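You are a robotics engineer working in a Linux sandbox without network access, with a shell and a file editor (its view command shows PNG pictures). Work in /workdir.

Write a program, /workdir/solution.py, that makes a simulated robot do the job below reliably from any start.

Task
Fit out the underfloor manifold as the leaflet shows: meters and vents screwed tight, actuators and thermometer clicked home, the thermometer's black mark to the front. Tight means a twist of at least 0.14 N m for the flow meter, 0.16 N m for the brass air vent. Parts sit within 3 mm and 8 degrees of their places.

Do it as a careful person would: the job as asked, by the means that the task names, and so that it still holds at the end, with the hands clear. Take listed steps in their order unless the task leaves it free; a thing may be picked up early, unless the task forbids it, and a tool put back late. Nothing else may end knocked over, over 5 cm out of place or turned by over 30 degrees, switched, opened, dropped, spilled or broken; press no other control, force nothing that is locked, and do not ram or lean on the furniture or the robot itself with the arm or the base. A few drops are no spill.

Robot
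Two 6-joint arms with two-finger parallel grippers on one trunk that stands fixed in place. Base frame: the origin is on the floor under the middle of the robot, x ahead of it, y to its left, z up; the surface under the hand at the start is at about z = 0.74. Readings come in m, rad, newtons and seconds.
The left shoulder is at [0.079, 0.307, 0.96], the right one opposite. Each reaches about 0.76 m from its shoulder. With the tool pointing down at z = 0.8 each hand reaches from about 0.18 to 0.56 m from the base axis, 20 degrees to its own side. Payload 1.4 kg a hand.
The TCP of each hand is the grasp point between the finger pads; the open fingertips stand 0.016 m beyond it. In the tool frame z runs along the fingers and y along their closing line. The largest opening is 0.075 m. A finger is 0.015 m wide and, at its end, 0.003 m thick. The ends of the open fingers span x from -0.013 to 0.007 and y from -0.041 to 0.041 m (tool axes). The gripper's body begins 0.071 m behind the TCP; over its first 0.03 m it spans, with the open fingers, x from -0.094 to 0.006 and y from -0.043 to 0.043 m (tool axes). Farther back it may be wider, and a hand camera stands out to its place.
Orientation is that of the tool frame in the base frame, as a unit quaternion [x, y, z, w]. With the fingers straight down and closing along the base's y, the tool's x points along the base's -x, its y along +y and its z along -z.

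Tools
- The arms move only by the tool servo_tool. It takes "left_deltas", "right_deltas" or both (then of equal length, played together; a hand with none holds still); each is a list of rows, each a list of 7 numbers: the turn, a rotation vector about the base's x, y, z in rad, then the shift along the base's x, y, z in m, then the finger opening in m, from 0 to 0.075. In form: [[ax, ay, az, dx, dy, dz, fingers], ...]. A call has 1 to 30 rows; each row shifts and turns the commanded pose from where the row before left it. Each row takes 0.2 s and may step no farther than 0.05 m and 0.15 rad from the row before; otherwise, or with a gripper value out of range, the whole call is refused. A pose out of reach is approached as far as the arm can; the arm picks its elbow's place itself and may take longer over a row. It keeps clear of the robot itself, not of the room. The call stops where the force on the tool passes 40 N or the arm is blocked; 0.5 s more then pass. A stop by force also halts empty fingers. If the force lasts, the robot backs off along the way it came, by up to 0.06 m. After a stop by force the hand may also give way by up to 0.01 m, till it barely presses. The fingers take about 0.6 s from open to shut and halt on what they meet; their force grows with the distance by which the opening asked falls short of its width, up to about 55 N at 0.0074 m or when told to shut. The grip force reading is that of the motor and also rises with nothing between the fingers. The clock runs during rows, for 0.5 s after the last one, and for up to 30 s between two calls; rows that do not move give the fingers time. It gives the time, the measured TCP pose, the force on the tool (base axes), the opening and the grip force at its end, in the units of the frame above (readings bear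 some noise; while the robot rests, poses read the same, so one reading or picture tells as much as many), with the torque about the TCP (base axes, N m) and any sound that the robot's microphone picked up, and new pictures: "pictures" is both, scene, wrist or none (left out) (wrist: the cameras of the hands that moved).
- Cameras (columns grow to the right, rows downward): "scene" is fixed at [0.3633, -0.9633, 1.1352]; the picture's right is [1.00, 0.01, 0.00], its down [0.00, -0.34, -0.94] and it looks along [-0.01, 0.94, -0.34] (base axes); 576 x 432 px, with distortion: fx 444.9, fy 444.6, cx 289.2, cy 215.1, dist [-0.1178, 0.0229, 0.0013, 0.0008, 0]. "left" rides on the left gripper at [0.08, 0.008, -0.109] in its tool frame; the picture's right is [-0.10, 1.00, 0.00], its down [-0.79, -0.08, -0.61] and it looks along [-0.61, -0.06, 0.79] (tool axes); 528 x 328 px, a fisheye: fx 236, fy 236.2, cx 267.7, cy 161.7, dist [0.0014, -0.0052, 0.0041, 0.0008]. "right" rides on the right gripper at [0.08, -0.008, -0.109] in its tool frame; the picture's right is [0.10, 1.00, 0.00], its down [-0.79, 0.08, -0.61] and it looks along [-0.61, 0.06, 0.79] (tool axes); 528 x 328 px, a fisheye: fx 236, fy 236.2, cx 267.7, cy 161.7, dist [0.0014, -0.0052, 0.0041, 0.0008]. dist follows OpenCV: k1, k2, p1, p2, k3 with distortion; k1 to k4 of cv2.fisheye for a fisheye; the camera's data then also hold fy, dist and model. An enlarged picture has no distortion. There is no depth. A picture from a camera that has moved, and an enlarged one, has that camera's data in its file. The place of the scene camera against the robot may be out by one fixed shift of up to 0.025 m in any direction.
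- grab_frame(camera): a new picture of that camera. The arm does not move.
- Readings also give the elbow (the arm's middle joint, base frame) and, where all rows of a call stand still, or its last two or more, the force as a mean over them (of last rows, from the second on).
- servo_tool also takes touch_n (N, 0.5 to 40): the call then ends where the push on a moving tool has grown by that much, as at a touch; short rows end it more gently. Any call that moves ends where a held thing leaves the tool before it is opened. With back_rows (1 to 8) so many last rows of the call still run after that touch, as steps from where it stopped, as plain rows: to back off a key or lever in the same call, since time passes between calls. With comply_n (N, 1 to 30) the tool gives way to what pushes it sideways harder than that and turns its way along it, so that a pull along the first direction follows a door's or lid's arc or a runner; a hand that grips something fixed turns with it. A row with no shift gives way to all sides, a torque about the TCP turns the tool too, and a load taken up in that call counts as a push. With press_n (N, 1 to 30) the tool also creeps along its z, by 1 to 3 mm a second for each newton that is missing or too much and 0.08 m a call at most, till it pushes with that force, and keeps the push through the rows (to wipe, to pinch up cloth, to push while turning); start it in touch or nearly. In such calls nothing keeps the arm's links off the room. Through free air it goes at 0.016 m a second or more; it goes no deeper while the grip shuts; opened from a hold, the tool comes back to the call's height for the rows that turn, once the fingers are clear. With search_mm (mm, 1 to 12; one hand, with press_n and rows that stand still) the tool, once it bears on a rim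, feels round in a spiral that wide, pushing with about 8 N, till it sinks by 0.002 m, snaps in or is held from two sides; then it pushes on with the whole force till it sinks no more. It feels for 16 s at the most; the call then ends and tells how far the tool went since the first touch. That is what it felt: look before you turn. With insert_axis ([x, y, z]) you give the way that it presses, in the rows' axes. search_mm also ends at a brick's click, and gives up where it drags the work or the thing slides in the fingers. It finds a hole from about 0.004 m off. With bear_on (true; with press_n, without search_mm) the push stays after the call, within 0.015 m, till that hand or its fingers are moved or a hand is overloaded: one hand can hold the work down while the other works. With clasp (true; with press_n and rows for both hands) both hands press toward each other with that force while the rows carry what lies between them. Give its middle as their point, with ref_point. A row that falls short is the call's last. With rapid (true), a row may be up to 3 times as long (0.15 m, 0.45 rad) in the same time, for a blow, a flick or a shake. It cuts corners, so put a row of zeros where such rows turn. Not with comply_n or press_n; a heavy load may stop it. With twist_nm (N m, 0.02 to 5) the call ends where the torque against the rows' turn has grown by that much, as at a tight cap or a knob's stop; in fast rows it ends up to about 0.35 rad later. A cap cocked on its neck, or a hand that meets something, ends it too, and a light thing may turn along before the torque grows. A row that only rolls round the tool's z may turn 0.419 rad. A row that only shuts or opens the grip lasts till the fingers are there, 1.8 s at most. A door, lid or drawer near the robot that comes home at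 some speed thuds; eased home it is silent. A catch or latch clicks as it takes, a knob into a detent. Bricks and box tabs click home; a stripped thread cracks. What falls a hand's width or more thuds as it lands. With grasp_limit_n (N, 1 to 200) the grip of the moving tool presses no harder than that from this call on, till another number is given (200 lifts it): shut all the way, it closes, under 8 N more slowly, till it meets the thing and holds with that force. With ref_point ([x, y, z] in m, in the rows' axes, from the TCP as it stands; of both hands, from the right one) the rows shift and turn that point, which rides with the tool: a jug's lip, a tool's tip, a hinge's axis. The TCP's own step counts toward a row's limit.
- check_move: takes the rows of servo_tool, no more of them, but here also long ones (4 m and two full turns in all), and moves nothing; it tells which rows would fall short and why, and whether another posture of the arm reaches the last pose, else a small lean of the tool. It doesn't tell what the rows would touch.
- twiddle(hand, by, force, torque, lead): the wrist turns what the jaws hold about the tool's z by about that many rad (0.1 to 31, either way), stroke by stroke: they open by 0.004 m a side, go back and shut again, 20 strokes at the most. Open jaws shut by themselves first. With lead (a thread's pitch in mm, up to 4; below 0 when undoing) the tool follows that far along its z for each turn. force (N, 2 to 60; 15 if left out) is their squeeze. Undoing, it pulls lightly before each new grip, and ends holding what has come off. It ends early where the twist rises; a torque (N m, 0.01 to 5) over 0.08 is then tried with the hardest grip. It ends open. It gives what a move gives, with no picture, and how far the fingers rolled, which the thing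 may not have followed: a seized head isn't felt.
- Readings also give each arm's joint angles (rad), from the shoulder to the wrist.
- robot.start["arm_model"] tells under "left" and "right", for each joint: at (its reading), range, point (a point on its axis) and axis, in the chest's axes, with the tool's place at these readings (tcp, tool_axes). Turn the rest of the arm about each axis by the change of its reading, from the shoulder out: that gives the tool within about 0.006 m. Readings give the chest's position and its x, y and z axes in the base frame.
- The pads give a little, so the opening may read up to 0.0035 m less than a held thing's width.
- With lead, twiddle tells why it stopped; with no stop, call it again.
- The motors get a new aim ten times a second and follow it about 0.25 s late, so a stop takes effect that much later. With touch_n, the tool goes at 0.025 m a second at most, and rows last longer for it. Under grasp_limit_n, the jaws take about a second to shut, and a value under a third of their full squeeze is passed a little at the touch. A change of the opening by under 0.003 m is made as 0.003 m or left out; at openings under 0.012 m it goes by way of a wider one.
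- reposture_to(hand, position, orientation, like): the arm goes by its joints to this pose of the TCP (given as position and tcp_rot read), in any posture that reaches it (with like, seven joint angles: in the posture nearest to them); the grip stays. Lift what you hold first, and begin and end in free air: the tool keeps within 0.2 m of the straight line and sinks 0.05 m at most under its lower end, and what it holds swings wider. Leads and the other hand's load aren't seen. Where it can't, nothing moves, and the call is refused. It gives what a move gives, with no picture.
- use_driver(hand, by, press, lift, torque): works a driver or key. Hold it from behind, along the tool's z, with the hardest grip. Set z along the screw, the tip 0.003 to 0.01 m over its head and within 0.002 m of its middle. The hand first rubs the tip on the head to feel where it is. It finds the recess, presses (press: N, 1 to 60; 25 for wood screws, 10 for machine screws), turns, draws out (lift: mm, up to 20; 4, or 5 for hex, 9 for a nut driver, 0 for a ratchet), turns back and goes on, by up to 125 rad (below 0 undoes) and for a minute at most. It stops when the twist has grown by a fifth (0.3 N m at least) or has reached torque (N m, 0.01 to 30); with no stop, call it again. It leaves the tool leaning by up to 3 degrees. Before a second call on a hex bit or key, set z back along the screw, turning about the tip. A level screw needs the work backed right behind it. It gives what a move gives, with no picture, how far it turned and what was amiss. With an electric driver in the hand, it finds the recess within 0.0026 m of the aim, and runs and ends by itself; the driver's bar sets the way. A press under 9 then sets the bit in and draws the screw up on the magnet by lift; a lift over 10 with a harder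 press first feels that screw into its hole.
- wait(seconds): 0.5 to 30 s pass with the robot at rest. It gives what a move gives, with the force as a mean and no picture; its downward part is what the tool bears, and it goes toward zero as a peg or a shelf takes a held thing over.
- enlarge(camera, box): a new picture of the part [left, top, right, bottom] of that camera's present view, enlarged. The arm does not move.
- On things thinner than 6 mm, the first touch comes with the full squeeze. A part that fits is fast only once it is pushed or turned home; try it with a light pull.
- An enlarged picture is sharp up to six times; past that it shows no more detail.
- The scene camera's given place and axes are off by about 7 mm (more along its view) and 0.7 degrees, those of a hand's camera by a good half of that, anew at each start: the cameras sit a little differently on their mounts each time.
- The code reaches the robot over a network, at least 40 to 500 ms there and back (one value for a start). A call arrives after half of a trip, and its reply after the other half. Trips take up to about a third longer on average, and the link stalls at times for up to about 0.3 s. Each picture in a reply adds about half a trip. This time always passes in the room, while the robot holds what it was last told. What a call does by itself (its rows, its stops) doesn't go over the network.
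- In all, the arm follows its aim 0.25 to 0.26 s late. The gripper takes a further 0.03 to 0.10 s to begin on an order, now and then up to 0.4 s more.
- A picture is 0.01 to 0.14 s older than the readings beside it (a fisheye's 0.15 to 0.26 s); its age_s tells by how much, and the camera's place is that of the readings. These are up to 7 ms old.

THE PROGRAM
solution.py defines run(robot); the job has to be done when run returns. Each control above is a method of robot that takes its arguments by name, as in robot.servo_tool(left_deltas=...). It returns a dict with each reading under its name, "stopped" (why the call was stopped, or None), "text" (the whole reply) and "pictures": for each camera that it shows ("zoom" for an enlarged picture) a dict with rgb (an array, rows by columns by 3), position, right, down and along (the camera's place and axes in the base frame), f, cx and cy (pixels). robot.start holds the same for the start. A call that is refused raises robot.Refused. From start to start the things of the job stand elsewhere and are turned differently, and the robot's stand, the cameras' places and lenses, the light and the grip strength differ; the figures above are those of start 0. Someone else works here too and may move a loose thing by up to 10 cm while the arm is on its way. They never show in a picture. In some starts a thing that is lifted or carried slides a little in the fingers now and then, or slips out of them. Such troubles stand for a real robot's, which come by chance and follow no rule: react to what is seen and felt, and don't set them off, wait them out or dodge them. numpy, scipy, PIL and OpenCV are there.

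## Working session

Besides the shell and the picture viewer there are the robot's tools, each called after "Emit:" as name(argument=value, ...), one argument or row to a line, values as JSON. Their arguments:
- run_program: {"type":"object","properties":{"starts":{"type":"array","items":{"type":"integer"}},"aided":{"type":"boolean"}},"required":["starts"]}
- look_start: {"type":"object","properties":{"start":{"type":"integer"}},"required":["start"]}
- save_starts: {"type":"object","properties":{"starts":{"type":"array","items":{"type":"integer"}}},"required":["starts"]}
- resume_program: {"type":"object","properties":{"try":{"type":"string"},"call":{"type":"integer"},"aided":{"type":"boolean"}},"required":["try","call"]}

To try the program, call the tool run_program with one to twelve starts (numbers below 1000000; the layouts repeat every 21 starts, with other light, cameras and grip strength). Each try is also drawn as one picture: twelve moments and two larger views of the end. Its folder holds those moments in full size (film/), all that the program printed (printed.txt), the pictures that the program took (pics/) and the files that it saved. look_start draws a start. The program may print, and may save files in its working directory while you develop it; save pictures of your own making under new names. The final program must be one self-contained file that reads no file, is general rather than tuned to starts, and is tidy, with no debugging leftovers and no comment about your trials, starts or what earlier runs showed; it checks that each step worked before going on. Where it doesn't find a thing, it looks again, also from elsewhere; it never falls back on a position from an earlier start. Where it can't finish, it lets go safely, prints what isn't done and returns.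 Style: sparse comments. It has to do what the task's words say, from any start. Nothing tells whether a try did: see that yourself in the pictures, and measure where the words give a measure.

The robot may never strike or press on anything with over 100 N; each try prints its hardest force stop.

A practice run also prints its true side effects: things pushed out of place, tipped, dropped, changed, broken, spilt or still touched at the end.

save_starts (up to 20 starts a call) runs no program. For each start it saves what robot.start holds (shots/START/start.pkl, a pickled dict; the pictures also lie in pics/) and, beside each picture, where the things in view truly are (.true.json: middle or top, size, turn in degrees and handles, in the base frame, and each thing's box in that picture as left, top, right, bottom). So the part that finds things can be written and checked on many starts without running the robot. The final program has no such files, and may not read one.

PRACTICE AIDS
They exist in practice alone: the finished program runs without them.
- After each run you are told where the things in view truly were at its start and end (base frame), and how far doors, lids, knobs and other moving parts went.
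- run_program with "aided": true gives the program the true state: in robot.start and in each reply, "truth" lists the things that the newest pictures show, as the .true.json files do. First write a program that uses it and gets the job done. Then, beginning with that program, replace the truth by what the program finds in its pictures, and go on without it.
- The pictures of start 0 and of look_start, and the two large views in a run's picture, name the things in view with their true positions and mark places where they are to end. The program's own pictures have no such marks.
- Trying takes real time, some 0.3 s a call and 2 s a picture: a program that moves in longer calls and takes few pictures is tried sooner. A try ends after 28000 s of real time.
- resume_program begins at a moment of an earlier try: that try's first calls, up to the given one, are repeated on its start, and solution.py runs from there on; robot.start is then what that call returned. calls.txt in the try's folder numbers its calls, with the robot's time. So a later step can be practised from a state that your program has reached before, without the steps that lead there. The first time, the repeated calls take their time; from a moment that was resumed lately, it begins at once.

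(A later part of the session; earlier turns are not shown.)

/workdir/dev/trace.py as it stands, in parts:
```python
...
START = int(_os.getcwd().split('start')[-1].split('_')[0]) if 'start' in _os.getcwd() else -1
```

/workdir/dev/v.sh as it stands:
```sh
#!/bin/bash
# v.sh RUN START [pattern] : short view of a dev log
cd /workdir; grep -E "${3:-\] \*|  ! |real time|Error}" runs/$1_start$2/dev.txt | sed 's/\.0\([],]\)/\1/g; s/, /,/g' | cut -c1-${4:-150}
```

Emit:
run_program(
  starts=[4,11,18],
  aided=true,
)

```text
start 4: the program ran to its end; ended at 758 s after 423 calls; force stops 0; side effects: none; picture: runs/013_start4/film.png
truly, at the start (base frame, m): underfloor manifold middle [0.502, 0.047, 0.8], turned -107.0 degrees; red locking collar middle [0.296, -0.041, 0.749], turned 143.0 degrees; red locking collar middle [0.304, 0.227, 0.749], turned -140.0 degrees; red locking collar middle [0.297, 0.105, 0.749], turned -174.0 degrees; red locking collar middle [0.439, -0.31, 0.749], turned 94.0 degrees; grey adapter ring middle [0.293, -0.112, 0.747], turned 65.0 degrees; grey adapter ring middle [0.283, 0.024, 0.747], turned -63.0 degrees; grey adapter ring middle [0.306, -0.364, 0.747], turned -78.0 degrees; grey adapter ring middle [0.455, -0.413, 0.747], turned 12.0 degrees; flow meter middle [0.396, 0.471, 0.787], turned -87.0 degrees; flow meter middle [0.456, 0.474, 0.787], turned -87.0 degrees; flow meter middle [0.399, 0.416, 0.787], turned -87.0 degrees; flow meter middle [0.459, 0.419, 0.787], turned -87.0 degrees; brass air vent middle [0.407, 0.358, 0.784], turned -87.0 degrees; brass air vent middle [0.476, 0.362, 0.784], turned -87.0 degrees; dial thermometer middle [0.538, 0.443, 0.761], turned -87.0 degrees
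truly, at the end (base frame, m): underfloor manifold middle [0.413, 0.043, 0.8], turned -109.0 degrees; red locking collar middle [0.383, -0.376, 0.749], turned 83.0 degrees; red locking collar middle [0.485, 0.106, 0.875], turned -114.0 degrees; red locking collar middle [0.353, -0.466, 0.749], turned 96.0 degrees; red locking collar middle [0.439, -0.31, 0.749], turned 94.0 degrees; grey adapter ring middle [0.323, 0.299, 0.747], turned 110.0 degrees; grey adapter ring middle [0.294, -0.226, 0.747], turned -93.0 degrees; grey adapter ring middle [0.306, -0.364, 0.747], turned -78.0 degrees; grey adapter ring middle [0.455, -0.413, 0.747], turned 12.0 degrees; flow meter middle [0.396, 0.471, 0.787], turned -87.0 degrees; flow meter middle [0.485, 0.106, 0.875], turned -138.0 degrees; flow meter middle [0.399, 0.416, 0.787], turned -87.0 degrees; flow meter middle [0.459, 0.419, 0.787], turned -87.0 degrees; brass air vent middle [0.407, 0.358, 0.784], turned -87.0 degrees; brass air vent middle [0.476, 0.362, 0.784], turned -87.0 degrees; dial thermometer middle [0.538, 0.443, 0.761], turned -87.0 degrees
Setback: something has been put on the free spot.
The manifold is fitted out.

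start 11: the program ran to its end; ended at 529 s after 414 calls; force stops 0; side effects: none; picture: runs/013_start11/film.png
truly, at the start (base frame, m): underfloor manifold middle [0.549, 0.007, 0.8], turned -97.0 degrees; red locking collar middle [0.295, 0.024, 0.749], turned 129.0 degrees; red locking collar middle [0.292, 0.152, 0.749], turned -163.0 degrees; red locking collar middle [0.342, -0.051, 0.749], turned -63.0 degrees; red locking collar middle [0.347, 0.142, 0.749], turned -17.0 degrees; grey adapter ring middle [0.367, 0.012, 0.747], turned -45.0 degrees; grey adapter ring middle [0.389, -0.184, 0.747], turned 113.0 degrees; grey adapter ring middle [0.658, -0.445, 0.747], turned -158.0 degrees; grey adapter ring middle [0.309, -0.416, 0.747], turned 121.0 degrees; flow meter middle [0.41, 0.446, 0.787], turned -97.0 degrees; flow meter middle [0.469, 0.439, 0.787], turned -97.0 degrees; flow meter middle [0.403, 0.392, 0.787], turned -97.0 degrees; flow meter middle [0.463, 0.384, 0.787], turned -97.0 degrees; brass air vent middle [0.401, 0.333, 0.784], turned -97.0 degrees; brass air vent middle [0.47, 0.325, 0.784], turned -97.0 degrees; dial thermometer middle [0.544, 0.394, 0.761], turned -97.0 degrees
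truly, at the end (base frame, m): underfloor manifold middle [0.447, 0.051, 0.8], turned -92.0 degrees; red locking collar middle [0.295, 0.024, 0.749], turned 129.0 degrees; red locking collar middle [0.292, 0.152, 0.749], turned -163.0 degrees; red locking collar middle [0.409, -0.433, 0.749], turned -124.0 degrees; red locking collar middle [0.304, 0.081, 0.749], turned -32.0 degrees; grey adapter ring middle [0.346, -0.523, 0.747], turned -121.0 degrees; grey adapter ring middle [0.401, 0.134, 0.83], turned 126.0 degrees; grey adapter ring middle [0.658, -0.445, 0.747], turned -158.0 degrees; grey adapter ring middle [0.399, 0.08, 0.83], turned -136.0 degrees; flow meter middle [0.41, 0.446, 0.787], turned -97.0 degrees; flow meter middle [0.469, 0.439, 0.787], turned -97.0 degrees; flow meter middle [0.403, 0.392, 0.787], turned -97.0 degrees; flow meter middle [0.463, 0.384, 0.787], turned -97.0 degrees; brass air vent middle [0.401, 0.333, 0.784], turned -97.0 degrees; brass air vent middle [0.47, 0.325, 0.784], turned -97.0 degrees; dial thermometer middle [0.544, 0.394, 0.761], turned -97.0 degrees
Setback: the adapter ring has moved.
Setback: the actuator does not sit right.
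The manifold is fitted out.

start 18: the program ran to its end; ended at 399 s after 289 calls; force stops 0; side effects: none; picture: runs/013_start18/film.png
truly, at the start (base frame, m): underfloor manifold middle [0.417, 0.025, 0.8], turned -87.0 degrees; red locking collar middle [0.275, 0.329, 0.749], turned 1.0 degrees; red locking collar middle [0.608, 0.078, 0.749], turned -140.0 degrees; red locking collar middle [0.247, 0.053, 0.749], turned 49.0 degrees; red locking collar middle [0.266, 0.124, 0.749], turned -98.0 degrees; grey adapter ring middle [0.564, -0.395, 0.747], turned 42.0 degrees; grey adapter ring middle [0.718, -0.191, 0.747], turned -68.0 degrees; grey adapter ring middle [0.249, -0.193, 0.747], turned -119.0 degrees; grey adapter ring middle [0.643, -0.181, 0.747], turned -166.0 degrees; flow meter middle [0.344, 0.449, 0.787], turned -70.0 degrees; flow meter middle [0.401, 0.47, 0.787], turned -70.0 degrees; flow meter middle [0.363, 0.398, 0.787], turned -70.0 degrees; flow meter middle [0.42, 0.418, 0.787], turned -70.0 degrees; brass air vent middle [0.388, 0.345, 0.784], turned -70.0 degrees; brass air vent middle [0.454, 0.369, 0.784], turned -70.0 degrees; dial thermometer middle [0.488, 0.464, 0.761], turned -70.0 degrees
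truly, at the end (base frame, m): underfloor manifold middle [0.417, 0.025, 0.8], turned -87.0 degrees; red locking collar middle [0.275, 0.329, 0.749], turned 1.0 degrees; red locking collar middle [0.357, 0.581, 0.749], turned -30.0 degrees; red locking collar middle [0.247, 0.053, 0.749], turned 49.0 degrees; red locking collar middle [0.266, 0.124, 0.749], turned -98.0 degrees; grey adapter ring middle [0.564, -0.395, 0.747], turned 42.0 degrees; grey adapter ring middle [0.718, -0.191, 0.747], turned -68.0 degrees; grey adapter ring middle [0.249, -0.193, 0.747], turned -119.0 degrees; grey adapter ring middle [0.383, -0.439, 0.747], turned 178.0 degrees; flow meter middle [0.344, 0.449, 0.787], turned -70.0 degrees; flow meter middle [0.401, 0.47, 0.787], turned -70.0 degrees; flow meter middle [0.363, 0.398, 0.787], turned -70.0 degrees; flow meter middle [0.42, 0.418, 0.787], turned -70.0 degrees; brass air vent middle [0.388, 0.345, 0.784], turned -70.0 degrees; brass air vent middle [0.378, -0.123, 0.847], turned -145.0 degrees; dial thermometer middle [0.457, 0.166, 0.859], turned -86.0 degrees
The manifold is fitted out.
```

```bash
cd /workdir && for s in 4 11 18; do echo == $s; dev/v.sh 013 $s | grep -v stock; done
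```

```text
== 4
[54] * take collar@[313,107,749] r [312,105,762] az 60 lean 7 room 44
[64] * put_down r [368,-464,761] az -30 lean 8 room 102 -> collar@[370,-465,749]
[84] * take ring@[299,24,747] r [298,23,762] az 45 lean 8 room 86
[95] * put_down r [309,-225,760] az 15 lean 6 room 74 -> ring@[310,-225,747]
[113] * take collar@[313,-40,749] r [311,-42,762] az 45 lean 7 room 96
[123] * put_down r [398,-375,761] az -15 lean 6 room 97 -> collar@[400,-375,749]
[147] * take ring@[310,-114,747] l [309,-112,761] az -60 lean 7 room 40
[157] * put_down l [339,300,760] az -15 lean 6 room 81 -> ring@[340,300,747]
[171] * pull [-90,0,0] from [517.1,48.4] -107.2
[190] * pulled [515.7,47.2] -107.5
[190] * pull [-90,0,0] from [515.7,47.2] -107.5
[216] * pulled [427.1,42.3] -108.7
[222] * take actuator(L92 az-102)@[704,-216,761] r [700,-215,764] az -12 lean 45 room 24
[232] * put_down r [459,-316,766] az 45 lean 15 room 91 -> actuator(L93 az-45)@[460,-315,761]
[237] * TROUBLE something has been put on the free spot
[244] * take meter@[468,479,787] l [466,477,783] az 33 lean 7 room 71
[254] * insert flow meter l [497,105,869] az -19 lean 8 room 24
[271] * stroke 170 deg l [498,103,875] az 61 lean 20 room 21
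[358] * DONE flow meter [-82,48] t=664 cpu=83
[359] * TRUTH flow meter [-83,47.6,135] {'yaw': -138,'tilt': 0,'foot_top_z': [0.842,0.908]} [0.413,0.043,0.8] -109.0
[364] * take collar@[321,226,749] l [319,228,762] az -45 lean 15 room 60
[374] * insert locking collar l [496,107,885] az -19 lean 15 room 51
[403] * DONE locking collar [-82,48] t=726 cpu=91
[404] * TRUTH red locking collar [-83,47.6,135] {'yaw': -114,'tilt': 0,'foot_top_z': [0.866,0.884]} [0.413,0.043,0.8] -109.0
[405] * put_down r [309,-554,766] az -45 lean 15 room 100 -> actuator(L93 az-135)@[310,-555,761]
[423] real time 1051 cpu 94 mem 184
== 11
[52] * take collar@[340,136,750] l [339,137,762] az -30 lean 7 room 101
[63] * put_down l [294,75,760] az -45 lean 8 room 101 -> collar@[295,75,749]
[85] * take ring@[361,6,748] r [360,4,762] az 45 lean 8 room 87
[96] * put_down r [339,-524,762] az -30 lean 7 room 104 -> ring@[340,-525,747]
[114] * take collar@[335,-58,749] r [334,-59,762] az 45 lean 7 room 104
[125] * put_down r [399,-434,761] az -15 lean 6 room 101 -> collar@[400,-435,749]
[144] * TROUBLE the adapter ring has moved
[146] * pull [-110,40,0] from [544.2,0.2] -97.2
[175] * pulled [437.3,43.7] -92.1
[181] * take ring@[339,-265,747] r [336,-267,761] az 30 lean 23 room 55
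[192] * insert adapter ring r [389,125,842] az 43 lean 23 room 37
[216] * DONE adapter ring [-82,-48] t=274 cpu=62
[217] * TRUTH grey adapter ring [-81.3,-48.9,90] {'yaw': 126,'tilt': 0,'foot_top_z': [0.823,0.838]} [0.447,0.051,0.8] -92.0
[222] * take ring@[300,-420,747] r [297,-417,761] az -45 lean 15 room 61
[233] * insert adapter ring r [390,71,843] az 58 lean 16 room 44
[257] * DONE adapter ring [-28,-48] t=324 cpu=70
[258] * TRUTH grey adapter ring [-26.3,-47.9,90] {'yaw': -136,'tilt': 0,'foot_top_z': [0.823,0.838]} [0.447,0.051,0.8] -92.0
[263] * take actuator(L92 az91)@[496,-368,760] r [496,-362,765] az -89 lean 47 room 35
[274] * insert actuator r [391,130,870] az 163 lean -46 room 25
[296] * TROUBLE the actuator does not sit right
[304] * take actuator@[394,130,868] l [391,132,883] az -32 lean 15 room 83
[315] * insert actuator l [391,130,880] az -32 lean 15 room 82
[333] * press
[348]    ! servo_tool stopped=None ['heard: snap']
[353] * pressed twist 59.5
[353] * DONE actuator [-82,-48] t=444 cpu=85
[354] * TRUTH none 0 1
[361] * take actuator@[418,-260,766] r [415,-261,781] az 15 lean 15 room 104
[372] * insert actuator r [392,72,880] az 73 lean 14 room 23
[391] * press
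[407]    ! servo_tool stopped=None ['heard: snap']
[411] * pressed twist 164.9
[411] * DONE actuator [-28,-48] t=522 cpu=96
[412] * TRUTH none 0 1
[414] real time 627 cpu 96 mem 178
== 18
[64] * take collar@[611,63,749] l [608,68,759] az -60 lean 37 room 29
[74] * put_down l [366,566,757] az 45 lean 37 room 81 -> collar@[370,570,749]
[96] * take ring@[639,-196,747] r [634,-196,760] az 0 lean 30 room 34
[107] * put_down r [365,-448,758] az -15 lean 31 room 63 -> ring@[370,-450,747]
[132] * take thermometer@[500,453,761] l [498,454,782] az -26 lean 7 room 56
[143] * insert thermometer l [460,157,880] az -43 lean 7 room 43
[168] * press
[183]    ! servo_tool stopped=None ['heard: snap']
[188] * pressed twist 0.4
[188] * DONE thermometer [-138,48] t=213 cpu=59
[189] * TRUTH dial thermometer [-138.7,47.3,119] {'yaw': -86,'tilt': 1,'foot_top_z': [0.842,0.876]} [0.417,0.025,0.8] -87.0
[194] * take vent@[465,357,784] l [461,356,801] az 19 lean 23 room 114
[205] * insert air vent l [375,-130,862] az -58 lean 23 room 37
[228] * stroke 230 deg r [378,-133,870] az 148 lean 0 room 19
[286] * DONE air vent [146,-48] t=393 cpu=68
[287] * TRUTH brass air vent [145.8,-46.7,107] {'yaw': -145,'tilt': 0,'foot_top_z': [0.817,0.877]} [0.417,0.025,0.8] -87.0
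[289] real time 496 cpu 68 mem 183
```

```bash
cd /workdir && cat > dev/r.sh <<'EOF'
#!/bin/bash
# r.sh RUN START FROM TO [exclude] 
cd /workdir; awk -F'[][]' -v a=$3 -v b=$4 '/^\[/ && $2>=a && $2<=b' runs/$1_start$2/dev.txt | grep -Ev "${5:-zzzz}" | sed 's/\.0\([],]\)/\1/g; s/, /,/g; s/  */ /g' | cut -c1-${6:-130}
EOF
chmod +x dev/r.sh; dev/r.sh 013 4 181 190; echo; dev/r.sh 013 4 232 237; echo; dev/r.sh 013 11 277 296; echo; dev/r.sh 013 18 158 188 | grep -v "fit#.*manifold"
```

```text
[181] send 2 lag [18.4,-1.8,0.3] [-0.3,-4.7,0.7] F [8.4,-1.3,6] T [0.44,0.18,0.04] gap 21.6/50N
[182] send 2 lag [28.7,-2.9,-0.3] [-0.2,-7.4,1] F [10,-1.2,6.2] T [0.58,0.2,0.07] gap 21.6/50N
[183] send 2 lag [39.6,-4.2,-1] [-0.2,-9.9,1.3] F [13.3,-2.2,6.4] T [0.6,0.18,0.06] gap 21.6/50N
[184] send 2 lag [50.4,-5.4,-1.8] [-0.5,-12.8,1.6] F [10.8,2,2] T [0.21,-0.1,-0.01] gap 21.6/50N
[185] send 2 lag [60.5,-6.7,-3.3] [-0.7,-15.3,1.6] F [16.1,0.4,9.4] T [0.54,0.03,-0.03] gap 21.6/50N
[185] feel left 82.4 lag [60.5,-6.7,-3.3] [-0.7,-15.3,1.6] F [16.1,0.4,9.4] T [0.54,0.03,-0.03] gap 21.6/50N
[186] send 3 lag [5.6,-0.1,1] [-0.1,-1.2,0.5] F [2.3,-0.4,4.5] T [0.18,0.08,0.04] gap 21.6/50N
[187] send 2 lag [2.2,0.6,-0.8] [0.2,-0.6,0.3] F [2.07,-1.11,0.94] T [0.01,-0.02,-0.01] gap 41.4/0N
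[188] send 8 lag [2.3,-0.6,-0.6] [-0.1,-1,0.2] F [-2.1,1.2,-1.4] T [0.01,-0.01,-0.01] gap 41.4/0N
[190] fit#96 manifold s=0.62 n=423 u=0 d=[2.6,1.5,-0.4] [-0,-0,-0.3]
[190] * pulled [515.7,47.2] -107.5
[190] * pull [-90,0,0] from [515.7,47.2] -107.5

[232] fit#104 actuator s=0.55 n=143 u=3 d=[2.4,-0.6,-1.8] [0.1,-0,-0.1]
[232] grip True [-0.5,25.4,5.6] tilt [0.2,-57.3]
[232] * put_down r [459,-316,766] az 45 lean 15 room 91 -> actuator(L93 az-45)@[460,-315,761]
[233] send 15 lag [-0.4,-1.8,1.4] [-0.3,0.1,-0.6] F [-0.14,0.11,-0.4] T [0,0.04,0] gap 52.7/25N
[235] fit#105 manifold s=0.52 n=154 u=1 d=[2.1,-0.7,-1.3] [-0.1,-0,-0.1]
[235] fit#106 actuator s=0.61 n=54 u=0 d=[-4.2,0.7,-0.5] [0,0.1,-0]
[235] fit#107 adapter ring s=0.49 n=115 u=0 d=[-1.7,-0.3,-0.4] [0,0.1,-0]
[236] hunt#108 locking collar s=0.68 c=0.86 n=68 at [454,-310,741] tilt 1
[237] hunt#109 actuator s=0.68 c=0.96 n=184 at [414,-240,740] tilt 1
[237] * TROUBLE something has been put on the free spot

[278] fit#110 manifold s=0.76 n=154 u=2 d=[1,1.3,3.2] [0.3,-0.4,0.1]
[278] fit#111 actuator s=0.61 n=148 u=0 d=[-0.2,0.1,0.6] [0.3,0.1,-0]
[278] grip True [-18.2,-0.2,22.8] tilt [41.2,0.4]
[278] sight [4,-0.8,19.9] tilt [0.9,0.2]
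[279] send 1 lag [0.3,-0.9,1.1] [0.3,0.9,-0.1] F [-1.3,-3.4,-0.9] T [0,0,0.01] gap 40.1/24N
[280] send 2 lag [-1.1,-1.4,-1.2] [-0.1,1.1,0] F [1.4,2.8,-1.1] T [-0.02,0.04,-0.02] gap 40.1/24N
[281] send 2 lag [-0.9,-1.7,-1.1] [0.1,1,-0.1] F [1.5,2,-0.8] T [0.01,0.03,0] gap 40.1/24N
[282] send 2 lag [-1.1,-1.3,-0.3] [0.1,1,-0.1] F [-0.8,-1.2,-1.4] T [-0.02,0.03,-0.05] gap 40.1/25N
[283] send 2 lag [-1.4,-1.8,-1.8] [-0,1,-0.2] F [0.3,2.2,-1] T [0,0.02,0] gap 40.1/25N
[283] feel left -1.8 lag [-1.4,-1.8,-1.8] [-0,1,-0.2] F [0.3,2.2,-1] T [0,0.02,0] gap 40.1/25N
[285] fit#112 manifold s=0.74 n=252 u=3 d=[-0.9,0.2,-0.8] [-0,-0.1,0.1]
[285] fit#113 actuator s=0.64 n=147 u=0 d=[-0.1,0.1,0.1] [0.2,0.2,-0]
[285] grip True [-18.3,-0.2,22.6] tilt [41.4,0.5]
[285] sight [0.4,0.4,9.1] tilt [0.7,-0.6]
[286] send 2 lag [-1.9,-1.4,-1] [0.3,1.1,0] F [-0.4,-1.8,0.4] T [-0.07,0,-0.01] gap 40.1/24N
[287] send 2 lag [-1.7,-0.7,-0.6] [0.2,1.1,0] F [-2.2,-4.9,0.7] T [0.01,0.09,0.02] gap 40.1/25N
[288] send 2 lag [-2.4,-1.1,0.1] [-0,0.9,0.1] F [0.9,0.8,-1.6] T [0.04,-0.03,0.02] gap 40.1/25N
[289] send 2 lag [-1.9,-1.7,1.4] [-0.3,0.5,0] F [-2.2,-4.2,0.8] T [-0.02,-0.04,-0.02] gap 40.1/24N
[290] send 2 lag [-1.7,-2.3,2.4] [-0.3,0.5,0] F [-1.4,-2.1,1.1] T [-0.04,0.04,-0.01] gap 40.1/24N
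[291] send 2 lag [-1.1,-2.7,2.9] [-0.5,0.3,0] F [-1.8,-4.1,2.2] T [-0.07,0.08,0.01] gap 40.1/25N
[291] feel left 0.3 lag [-1.1,-2.7,2.9] [-0.5,0.3,0] F [-1.8,-4.1,2.2] T [-0.07,0.08,0.01] gap 40.1/25N
[291] feel left 0.3 lag [-1.1,-2.7,2.9] [-0.5,0.3,0] F [-1.8,-4.1,2.2] T [-0.07,0.08,0.01] gap 40.1/25N
[292] send 2 lag [-0.9,-1.6,1.1] [-0.4,-0.1,0] F [0.12,0.48,0.7] T [0,-0.03,-0.02] gap 48.3/0N
[293] send 4 lag [0.2,-0.1,-3.9] [0.5,-0.4,0] F [0.3,0.2,-1] T [0.04,0,-0.03] gap 48.3/0N
[296] fit#114 manifold s=0.77 n=306 u=3 d=[1.1,-0.7,0.3] [0.1,-0.1,-0.1]
[296] fit#115 actuator s=0.70 n=147 u=1 d=[-0.2,0.5,3.1] [-0,-0.2,-0]
[296] * TROUBLE the actuator does not sit right

[158] send 2 lag [-0.4,-0.9,2.5] [-0.4,0,-0.5] F [0.3,-0.1,0.9] T [-0.01,0.04,-0.01] gap 39.8/22N
[159] send 2 lag [-0.3,-1.1,3.6] [-0.4,0,-0.5] F [0,-0.7,3.4] T [-0.05,0.02,-0.03] gap 39.8/22N
[160] send 2 lag [0.2,-1.5,2.4] [-0.5,-0.2,-0.4] F [0.8,-1.1,3] T [-0.03,-0.04,-0.04] gap 39.8/22N
[160] feel left -1.4 lag [0.2,-1.5,2.4] [-0.5,-0.2,-0.4] F [0.8,-1.1,3] T [-0.03,-0.04,-0.04] gap 39.8/22N
[161] send 2 lag [0.6,-1.5,3.2] [-0.5,-0.4,-0.4] F [1.4,0.1,3.7] T [0,0.02,0] gap 39.8/22N
[162] send 2 lag [0.6,-1.5,5.1] [-0.7,-0.7,-0.3] F [2.3,-1.1,10.7] T [-0.07,-0.04,-0.06] gap 39.8/22N
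[163] send 2 lag [1.1,-1.5,6.6] [-0.6,-0.6,-0.3] F [-2.9,-0.4,9.3] T [-0.04,-0.07,-0.03] gap 39.8/22N
[163] feel left 1.0 lag [1.1,-1.5,6.6] [-0.6,-0.6,-0.3] F [-2.9,-0.4,9.3] T [-0.04,-0.07,-0.03] gap 39.8/22N
[164] send 2 lag [-0.7,-1.3,2.6] [-0.5,-0.2,-0.3] F [-0.97,0.08,2.64] T [0.02,0.03,0] gap 48.4/0N
[165] send 4 lag [2.6,-1.9,-3.2] [-0.6,-0.6,-0.3] F [0.6,0,-1.4] T [0.01,0.02,0.01] gap 48.4/0N
[168] fit#84 thermometer s=0.84 n=274 u=1 d=[0.2,0.3,1.9] [-0.2,-0.5,-0]
[168] dial 0.1
[168] * press
[169] send 7 lag [-1.5,-0.8,-0.8] [0.1,0.3,-0.8] F [2.48,-1.1,0.16] T [0,0.04,-0.02] gap 63.1/0N
[172] send 2 lag [-0,-0.7,0.6] [-0.1,-0,-0.5] F [1.25,-0.35,0.02] T [-0.03,-0.03,-0.03] gap 9.0/0N
[173] send 1 lag [-2.7,0.2,2.5] [0.1,0.4,-0.6] F [-2.5,0.8,0] T [-0.01,0.02,-0.03] gap 9.0/0N
[174] send 2 lag [-1,-0.7,2.5] [0,0.3,-0.6] F [0.2,-0.8,-0.4] T [-0.01,0.07,-0.07] gap 9.0/0N
[175] send 2 lag [-0.4,-0.5,2.8] [-0,0.1,-0.4] F [-0.5,0.6,0.8] T [0,0.03,-0.02] gap 9.0/0N
[176] send 2 lag [-1,-0.3,2.8] [0,0.1,-0.4] F [-0.5,-0.1,-0.1] T [-0.02,0.05,0.01] gap 9.0/0N
[177] send 2 lag [-1.2,-0.3,3.6] [-0,-0,-0.4] F [-0.2,-0.3,0.9] T [0,0.02,-0.02] gap 9.0/0N
[177] feel left 0.3 lag [-1.2,-0.3,3.6] [-0,-0,-0.4] F [-0.2,-0.3,0.9] T [0,0.02,-0.02] gap 9.0/0N
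[178] send 2 lag [-0.8,-0.4,4] [-0,-0,-0.4] F [-0.6,-0.7,0.7] T [0,0.07,0] gap 9.0/0N
[179] send 2 lag [-0.8,-0.3,5.2] [-0,-0,-0.4] F [0.1,-1,5.5] T [-0.01,0.05,-0.02] gap 9.0/0N
[180] send 2 lag [1.4,-0.8,6.2] [-0.2,-0.7,-0.4] F [0.7,1,10.9] T [-0.01,0,-0.02] gap 9.0/0N
[181] send 2 lag [2.9,-1.1,7.8] [-0.2,-1,-0.4] F [-0.6,-1.2,13.1] T [0.01,0.05,-0.04] gap 9.0/0N
[182] send 2 lag [4.6,-1.5,9] [-0.4,-1.5,-0.5] F [-1.1,0,15.2] T [0.02,0.01,-0.03] gap 9.0/0N
[183] ! servo_tool stopped=None ['heard: snap']
[183] send 2 lag [3.5,-1.1,8.3] [-0.4,-1.4,-0.2] F [-0.9,0.7,12.2] T [0.02,0.01,-0.05] gap 9.0/0N
[183] feel left 8.3 lag [3.5,-1.1,8.3] [-0.4,-1.4,-0.2] F [-0.9,0.7,12.2] T [0.02,0.01,-0.05] gap 9.0/0N
[184] send 3 lag [0.6,-1.1,1.2] [-0,-0.1,-0.1] F [2.3,-0.1,2.6] T [-0.01,0.02,-0.01] gap 9.0/0N
[185] send 3 lag [4.1,-0.9,-2] [-0.3,-0.7,-0] F [0.8,0.4,-1.4] T [0,-0.01,0] gap 63.1/0N
[188] fit#87 thermometer s=0.84 n=273 u=1 d=[-0,0.2,-2] [0.2,0.9,0]
[188] dial 0.4
[188] * pressed twist 0.4
[188] * DONE thermometer [-138,48] t=213 cpu=59
```

```bash
cd /workdir && dev/r.sh 013 11 325 412 "manifold|grip" | grep -E "fit|feel|snap|\[(32[6-9]|34[4-8]|38[4-7]|40[3-7])\]" | cut -c1-100; dev/v.sh 013 4 stock 600;  dev/r.sh 013 18 238 284 "fit|feel|grasp|0N" | awk '{print $1,$3,$6,$8,$10,$12}' | tail -22 | tr '\n' ';'; echo;  dev/r.sh 013 4 280 356 "fit|feel|grasp|/0N" | awk '{print $10}' | sed 's/.*,//' | tr -d ']' | tr '\n' ' '
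```

```text
[326] send 2 lag [-1.3,-1.1,0.6] [-0.3,0.1,-0.3] F [-0.2,1.1,-0.9] T [-0.01,0.03,0] gap 38.8/24N
[327] send 2 lag [-0.8,-0.8,1.3] [-0.4,-0.1,-0.3] F [0.1,-0.1,0.3] T [0.01,0.01,0.02] gap 38.8/24N
[328] send 2 lag [-1,-0.9,1.3] [-0.3,0,-0.3] F [0.1,-0.1,-0.7] T [-0.02,0.04,-0.03] gap 38.8/24N
[328] feel left -0.3 lag [-1,-0.9,1.3] [-0.3,0,-0.3] F [0.1,-0.1,-0.7] T [-0.02,0.04,-0.03] gap 38.8
[328] feel left -0.3 lag [-1,-0.9,1.3] [-0.3,0,-0.3] F [0.1,-0.1,-0.7] T [-0.02,0.04,-0.03] gap 38.8
[329] send 2 lag [0.5,-0.3,0.3] [-0.4,0.1,-0.2] F [-1.41,0.29,-0.1] T [-0.01,0,0.01] gap 47.1/0N
[333] fit#125 actuator s=0.73 n=190 u=1 d=[-0.4,0.4,0] [-0.7,-0.6,0]
[342] feel left 0.4 lag [-2.7,-0.5,2.1] [-0.1,0.3,-0.5] F [0.1,0.1,1] T [0.02,-0.02,-0.02] gap 7.5/0
[344] send 2 lag [-1.6,-0.2,2.6] [-0.2,0.1,-0.4] F [0.6,-0.3,0.7] T [-0.02,0.01,-0.02] gap 7.5/0N
[345] send 2 lag [-1.3,-0.2,3.8] [-0.2,0.1,-0.4] F [0.8,-1.1,7.7] T [0.04,0.05,-0.05] gap 7.5/0N
[346] send 2 lag [-0.8,-0.6,5.3] [-0.3,-0,-0.5] F [0.1,0,9.4] T [0.02,0.09,-0.01] gap 7.5/0N
[347] send 2 lag [-0.4,-1.1,6.9] [-0.3,-0.3,-0.4] F [0.1,0.7,12.2] T [0.06,0.1,0.02] gap 7.5/0N
[348] ! servo_tool stopped=None ['heard: snap']
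[348] send 2 lag [-0.6,-1,7.5] [-0.3,-0.3,-0.3] F [0.4,-0.5,16.3] T [0.04,0.09,-0.01] gap 7.5/0N
[348] feel left 8.8 lag [-0.6,-1,7.5] [-0.3,-0.3,-0.3] F [0.4,-0.5,16.3] T [0.04,0.09,-0.01] gap 7.5
[353] fit#128 actuator s=0.73 n=189 u=0 d=[0,0.4,0.1] [-0.7,-0.5,-0]
[359] fit#131 actuator s=0.62 n=146 u=0 d=[1.5,-0.4,0.2] [-0,-0.1,0]
[361] fit#133 actuator s=0.60 n=192 u=0 d=[0,-0,0.2] [0.1,-0.2,0]
[366] feel left -1.7 lag [0.4,-1.4,1] [-0.1,0.1,-0.3] F [0.6,-0.1,0.4] T [-0.04,0.03,0] gap 53.5/0N
[367] feel left -0.3 lag [1.2,-0.9,1.1] [-0.1,0,-0.2] F [-0.5,-0.3,0.8] T [-0.01,0.02,0] gap 53.5/0N
[372] fit#134 actuator s=0.60 n=182 u=0 d=[0.2,-0.2,0] [0.3,-0.5,0]
[375] fit#136 actuator s=0.74 n=182 u=0 d=[-0,-0.2,0.1] [-0,-0,0]
[380] feel left -0.5 lag [-1.1,-1.3,-2.3] [-0.2,0.5,-0.2] F [1.9,3,-0.9] T [-0.03,-0.01,0] gap 38.9/
[382] fit#138 actuator s=0.75 n=182 u=0 d=[-0,-0.1,0.1] [-0,0,0]
[384] send 2 lag [-1.3,-0.9,-2.8] [-0.2,0.4,0.1] F [0.9,0.6,-1.9] T [-0.01,-0.02,-0.01] gap 38.9/23N
[385] send 2 lag [-0.6,-1.2,-1.7] [-0.1,0.4,0.1] F [2.9,2.6,-0.2] T [-0.05,0.02,0.01] gap 38.9/24N
[386] send 2 lag [-0.3,-1.8,-2.4] [-0.1,0.5,0.1] F [2.6,3.3,1.1] T [0.01,0.02,-0.02] gap 38.9/24N
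[386] feel left -1.0 lag [-0.3,-1.8,-2.4] [-0.1,0.5,0.1] F [2.6,3.3,1.1] T [0.01,0.02,-0.02] gap 38.
[386] feel left -1.0 lag [-0.3,-1.8,-2.4] [-0.1,0.5,0.1] F [2.6,3.3,1.1] T [0.01,0.02,-0.02] gap 38.
[387] send 2 lag [0.8,-1.8,-2.8] [0,0.5,0] F [2.95,3.05,0.41] T [-0.03,-0.01,-0.02] gap 47.1/0N
[391] fit#140 actuator s=0.71 n=188 u=0 d=[0.4,-0.2,-0] [0.5,-0.2,0]
[401] feel left -0.1 lag [-1.4,2.2,1.1] [-0,0.2,-0.2] F [-0.3,0.1,0.5] T [0,0,0.01] gap 7.8/0N
[403] send 2 lag [0.1,1.6,2.2] [-0.2,-0.1,-0.1] F [0.7,-0.6,5.4] T [-0.01,0.05,0.01] gap 7.8/1N
[404] send 2 lag [0.3,0.7,3.7] [-0.2,-0.1,-0.1] F [1.1,-0.8,9.4] T [0,0.05,0.01] gap 7.8/0N
[405] send 2 lag [0,-0.6,5.1] [-0.4,-0.4,-0.2] F [0,-0.3,12.1] T [0.03,0.07,-0.03] gap 7.8/1N
[406] send 2 lag [1.1,-1.4,6.4] [-0.7,-0.8,-0.1] F [0,0.2,14.1] T [0.02,0.08,-0.03] gap 7.8/0N
[407] ! servo_tool stopped=None ['heard: snap']
[407] send 2 lag [0.5,-1.2,7.7] [-0.7,-0.8,-0.2] F [-3.3,0.5,12.1] T [0.06,0.03,-0.05] gap 7.8/0N
[407] feel left 9.4 lag [0.5,-1.2,7.7] [-0.7,-0.8,-0.2] F [-3.3,0.5,12.1] T [0.06,0.03,-0.05] gap 7.
[411] fit#143 actuator s=0.68 n=189 u=0 d=[0,0.2,0.1] [-0.6,-0.5,-0]
[48] * stock actuator(L92 az-102)@[710,-216,761] actuator@[653,-308,766] collar@[456,-311,749] collar@[317,104,749] collar@[315,-42,749] collar@[324,225,749] actuator@[523,-233,765] actuator@[416,-242,766] ring@[472,-415,747] ring@[312,-113,748] ring@[302,23,747] ring@[323,-366,747] missing []
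[245] 9 [0.2,0.6,2.3] [0.5,0.6,-1.4] [0.12,-0.57,0.07] 30.6/32N;[249] 2 [0.1,0.3,0.1] [0.33,0.38,-0.09] [-0.04,-0.01,-0.02] 30.6/31N;[252] 9 [-0,0.7,2.3] [-0.5,-0.5,-0.4] [0.26,-0.06,0.02] 30.6/31N;[253] 9 [0.3,0.7,2.3] [0.6,-0.5,-1.2] [0.34,-0.25,0.01] 30.6/31N;[254] 9 [0.1,0.5,2.2] [1.2,1.4,0.2] [-0.05,-0.22,0.01] 30.6/31N;[258] 2 [0.1,0.3,0.6] [1.02,1.68,-0.05] [-0.23,0.1,-0.03] 30.6/32N;[259] 10 [0.7,0.3,2.4] [-1.5,-2.1,0.3] [-0.07,0.21,0.07] 30.6/32N;[260] 9 [0,0.4,2.2] [-2,-2.8,0.1] [0.08,0.17,0.04] 30.6/31N;[261] 9 [0,0.6,2.6] [0,-0.9,1] [0.34,0.07,0.06] 30.6/32N;[262] 9 [0.2,0.7,2.8] [1.1,-0.6,-2.2] [0.41,-0.16,0.02] 30.6/31N;[263] 9 [0.2,0.4,2.5] [-0.2,1.6,-0.2] [-0.09,-0.22,0.03] 30.6/32N;[267] 2 [-0.2,0.4,0.6] [0.13,0.03,-0.32] [-0.01,-0.03,0] 30.6/32N;[268] 10 [0.3,0.4,2.4] [-0.7,-1.7,-0.3] [0,0.16,0.05] 30.6/33N;[269] 9 [-0.1,0.6,2.2] [-4,-3.7,-1.1] [0.11,-0.01,0] 30.6/32N;[270] 9 [-0.1,0.9,2.3] [-1.3,-0.7,0.5] [0.35,0,0.04] 30.6/32N;[271] 9 [0.1,0.8,2.7] [1.4,-1,-0.2] [0.42,-0.1,0.04] 30.6/32N;[272] 9 [0.4,0.5,2.6] [1.2,0.3,-0.5] [0.12,-0.14,0.05] 30.6/32N;[276] 2 [-0.1,0.3,0.8] [1.79,1.16,0.21] [-0.11,0.15,-0.01] 30.6/32N;[277] 10 [-0.1,0.4,2.5] [-0.4,-1.9,1] [0.02,0.22,0.03] 30.6/32N;[278] 9 [-0.6,0.8,2.7] [-3.2,-3.4,-1] [0.02,0.2,0.06] 30.6/32N;[279] 9 [-0.1,1.2,2.6] [2.2,0.5,-0.9] [0.29,0.14,0.03] 30.6/31N;[280] 9 [0,0.3,5.4] [1.5,-0.6,0.1] [0.16,-0.03,0.51] 30.6/32N;
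0.04 0.05 0.03 0.05 -0.01 0.03 0.05 0.07 -0.02 0.07 0.01 0.1 -0.02 0.06 0.04 0.05 -0.04 0.06 0.06 0.04 -0.06 0.04 0.02 0.06 0 0.24 0.2 0.18 0.02 0.23 0.22 0.2 -0.06 0.24 0.25 0.2 -0.04 0.25 0.22 0.25 -0.03 0.26 
```

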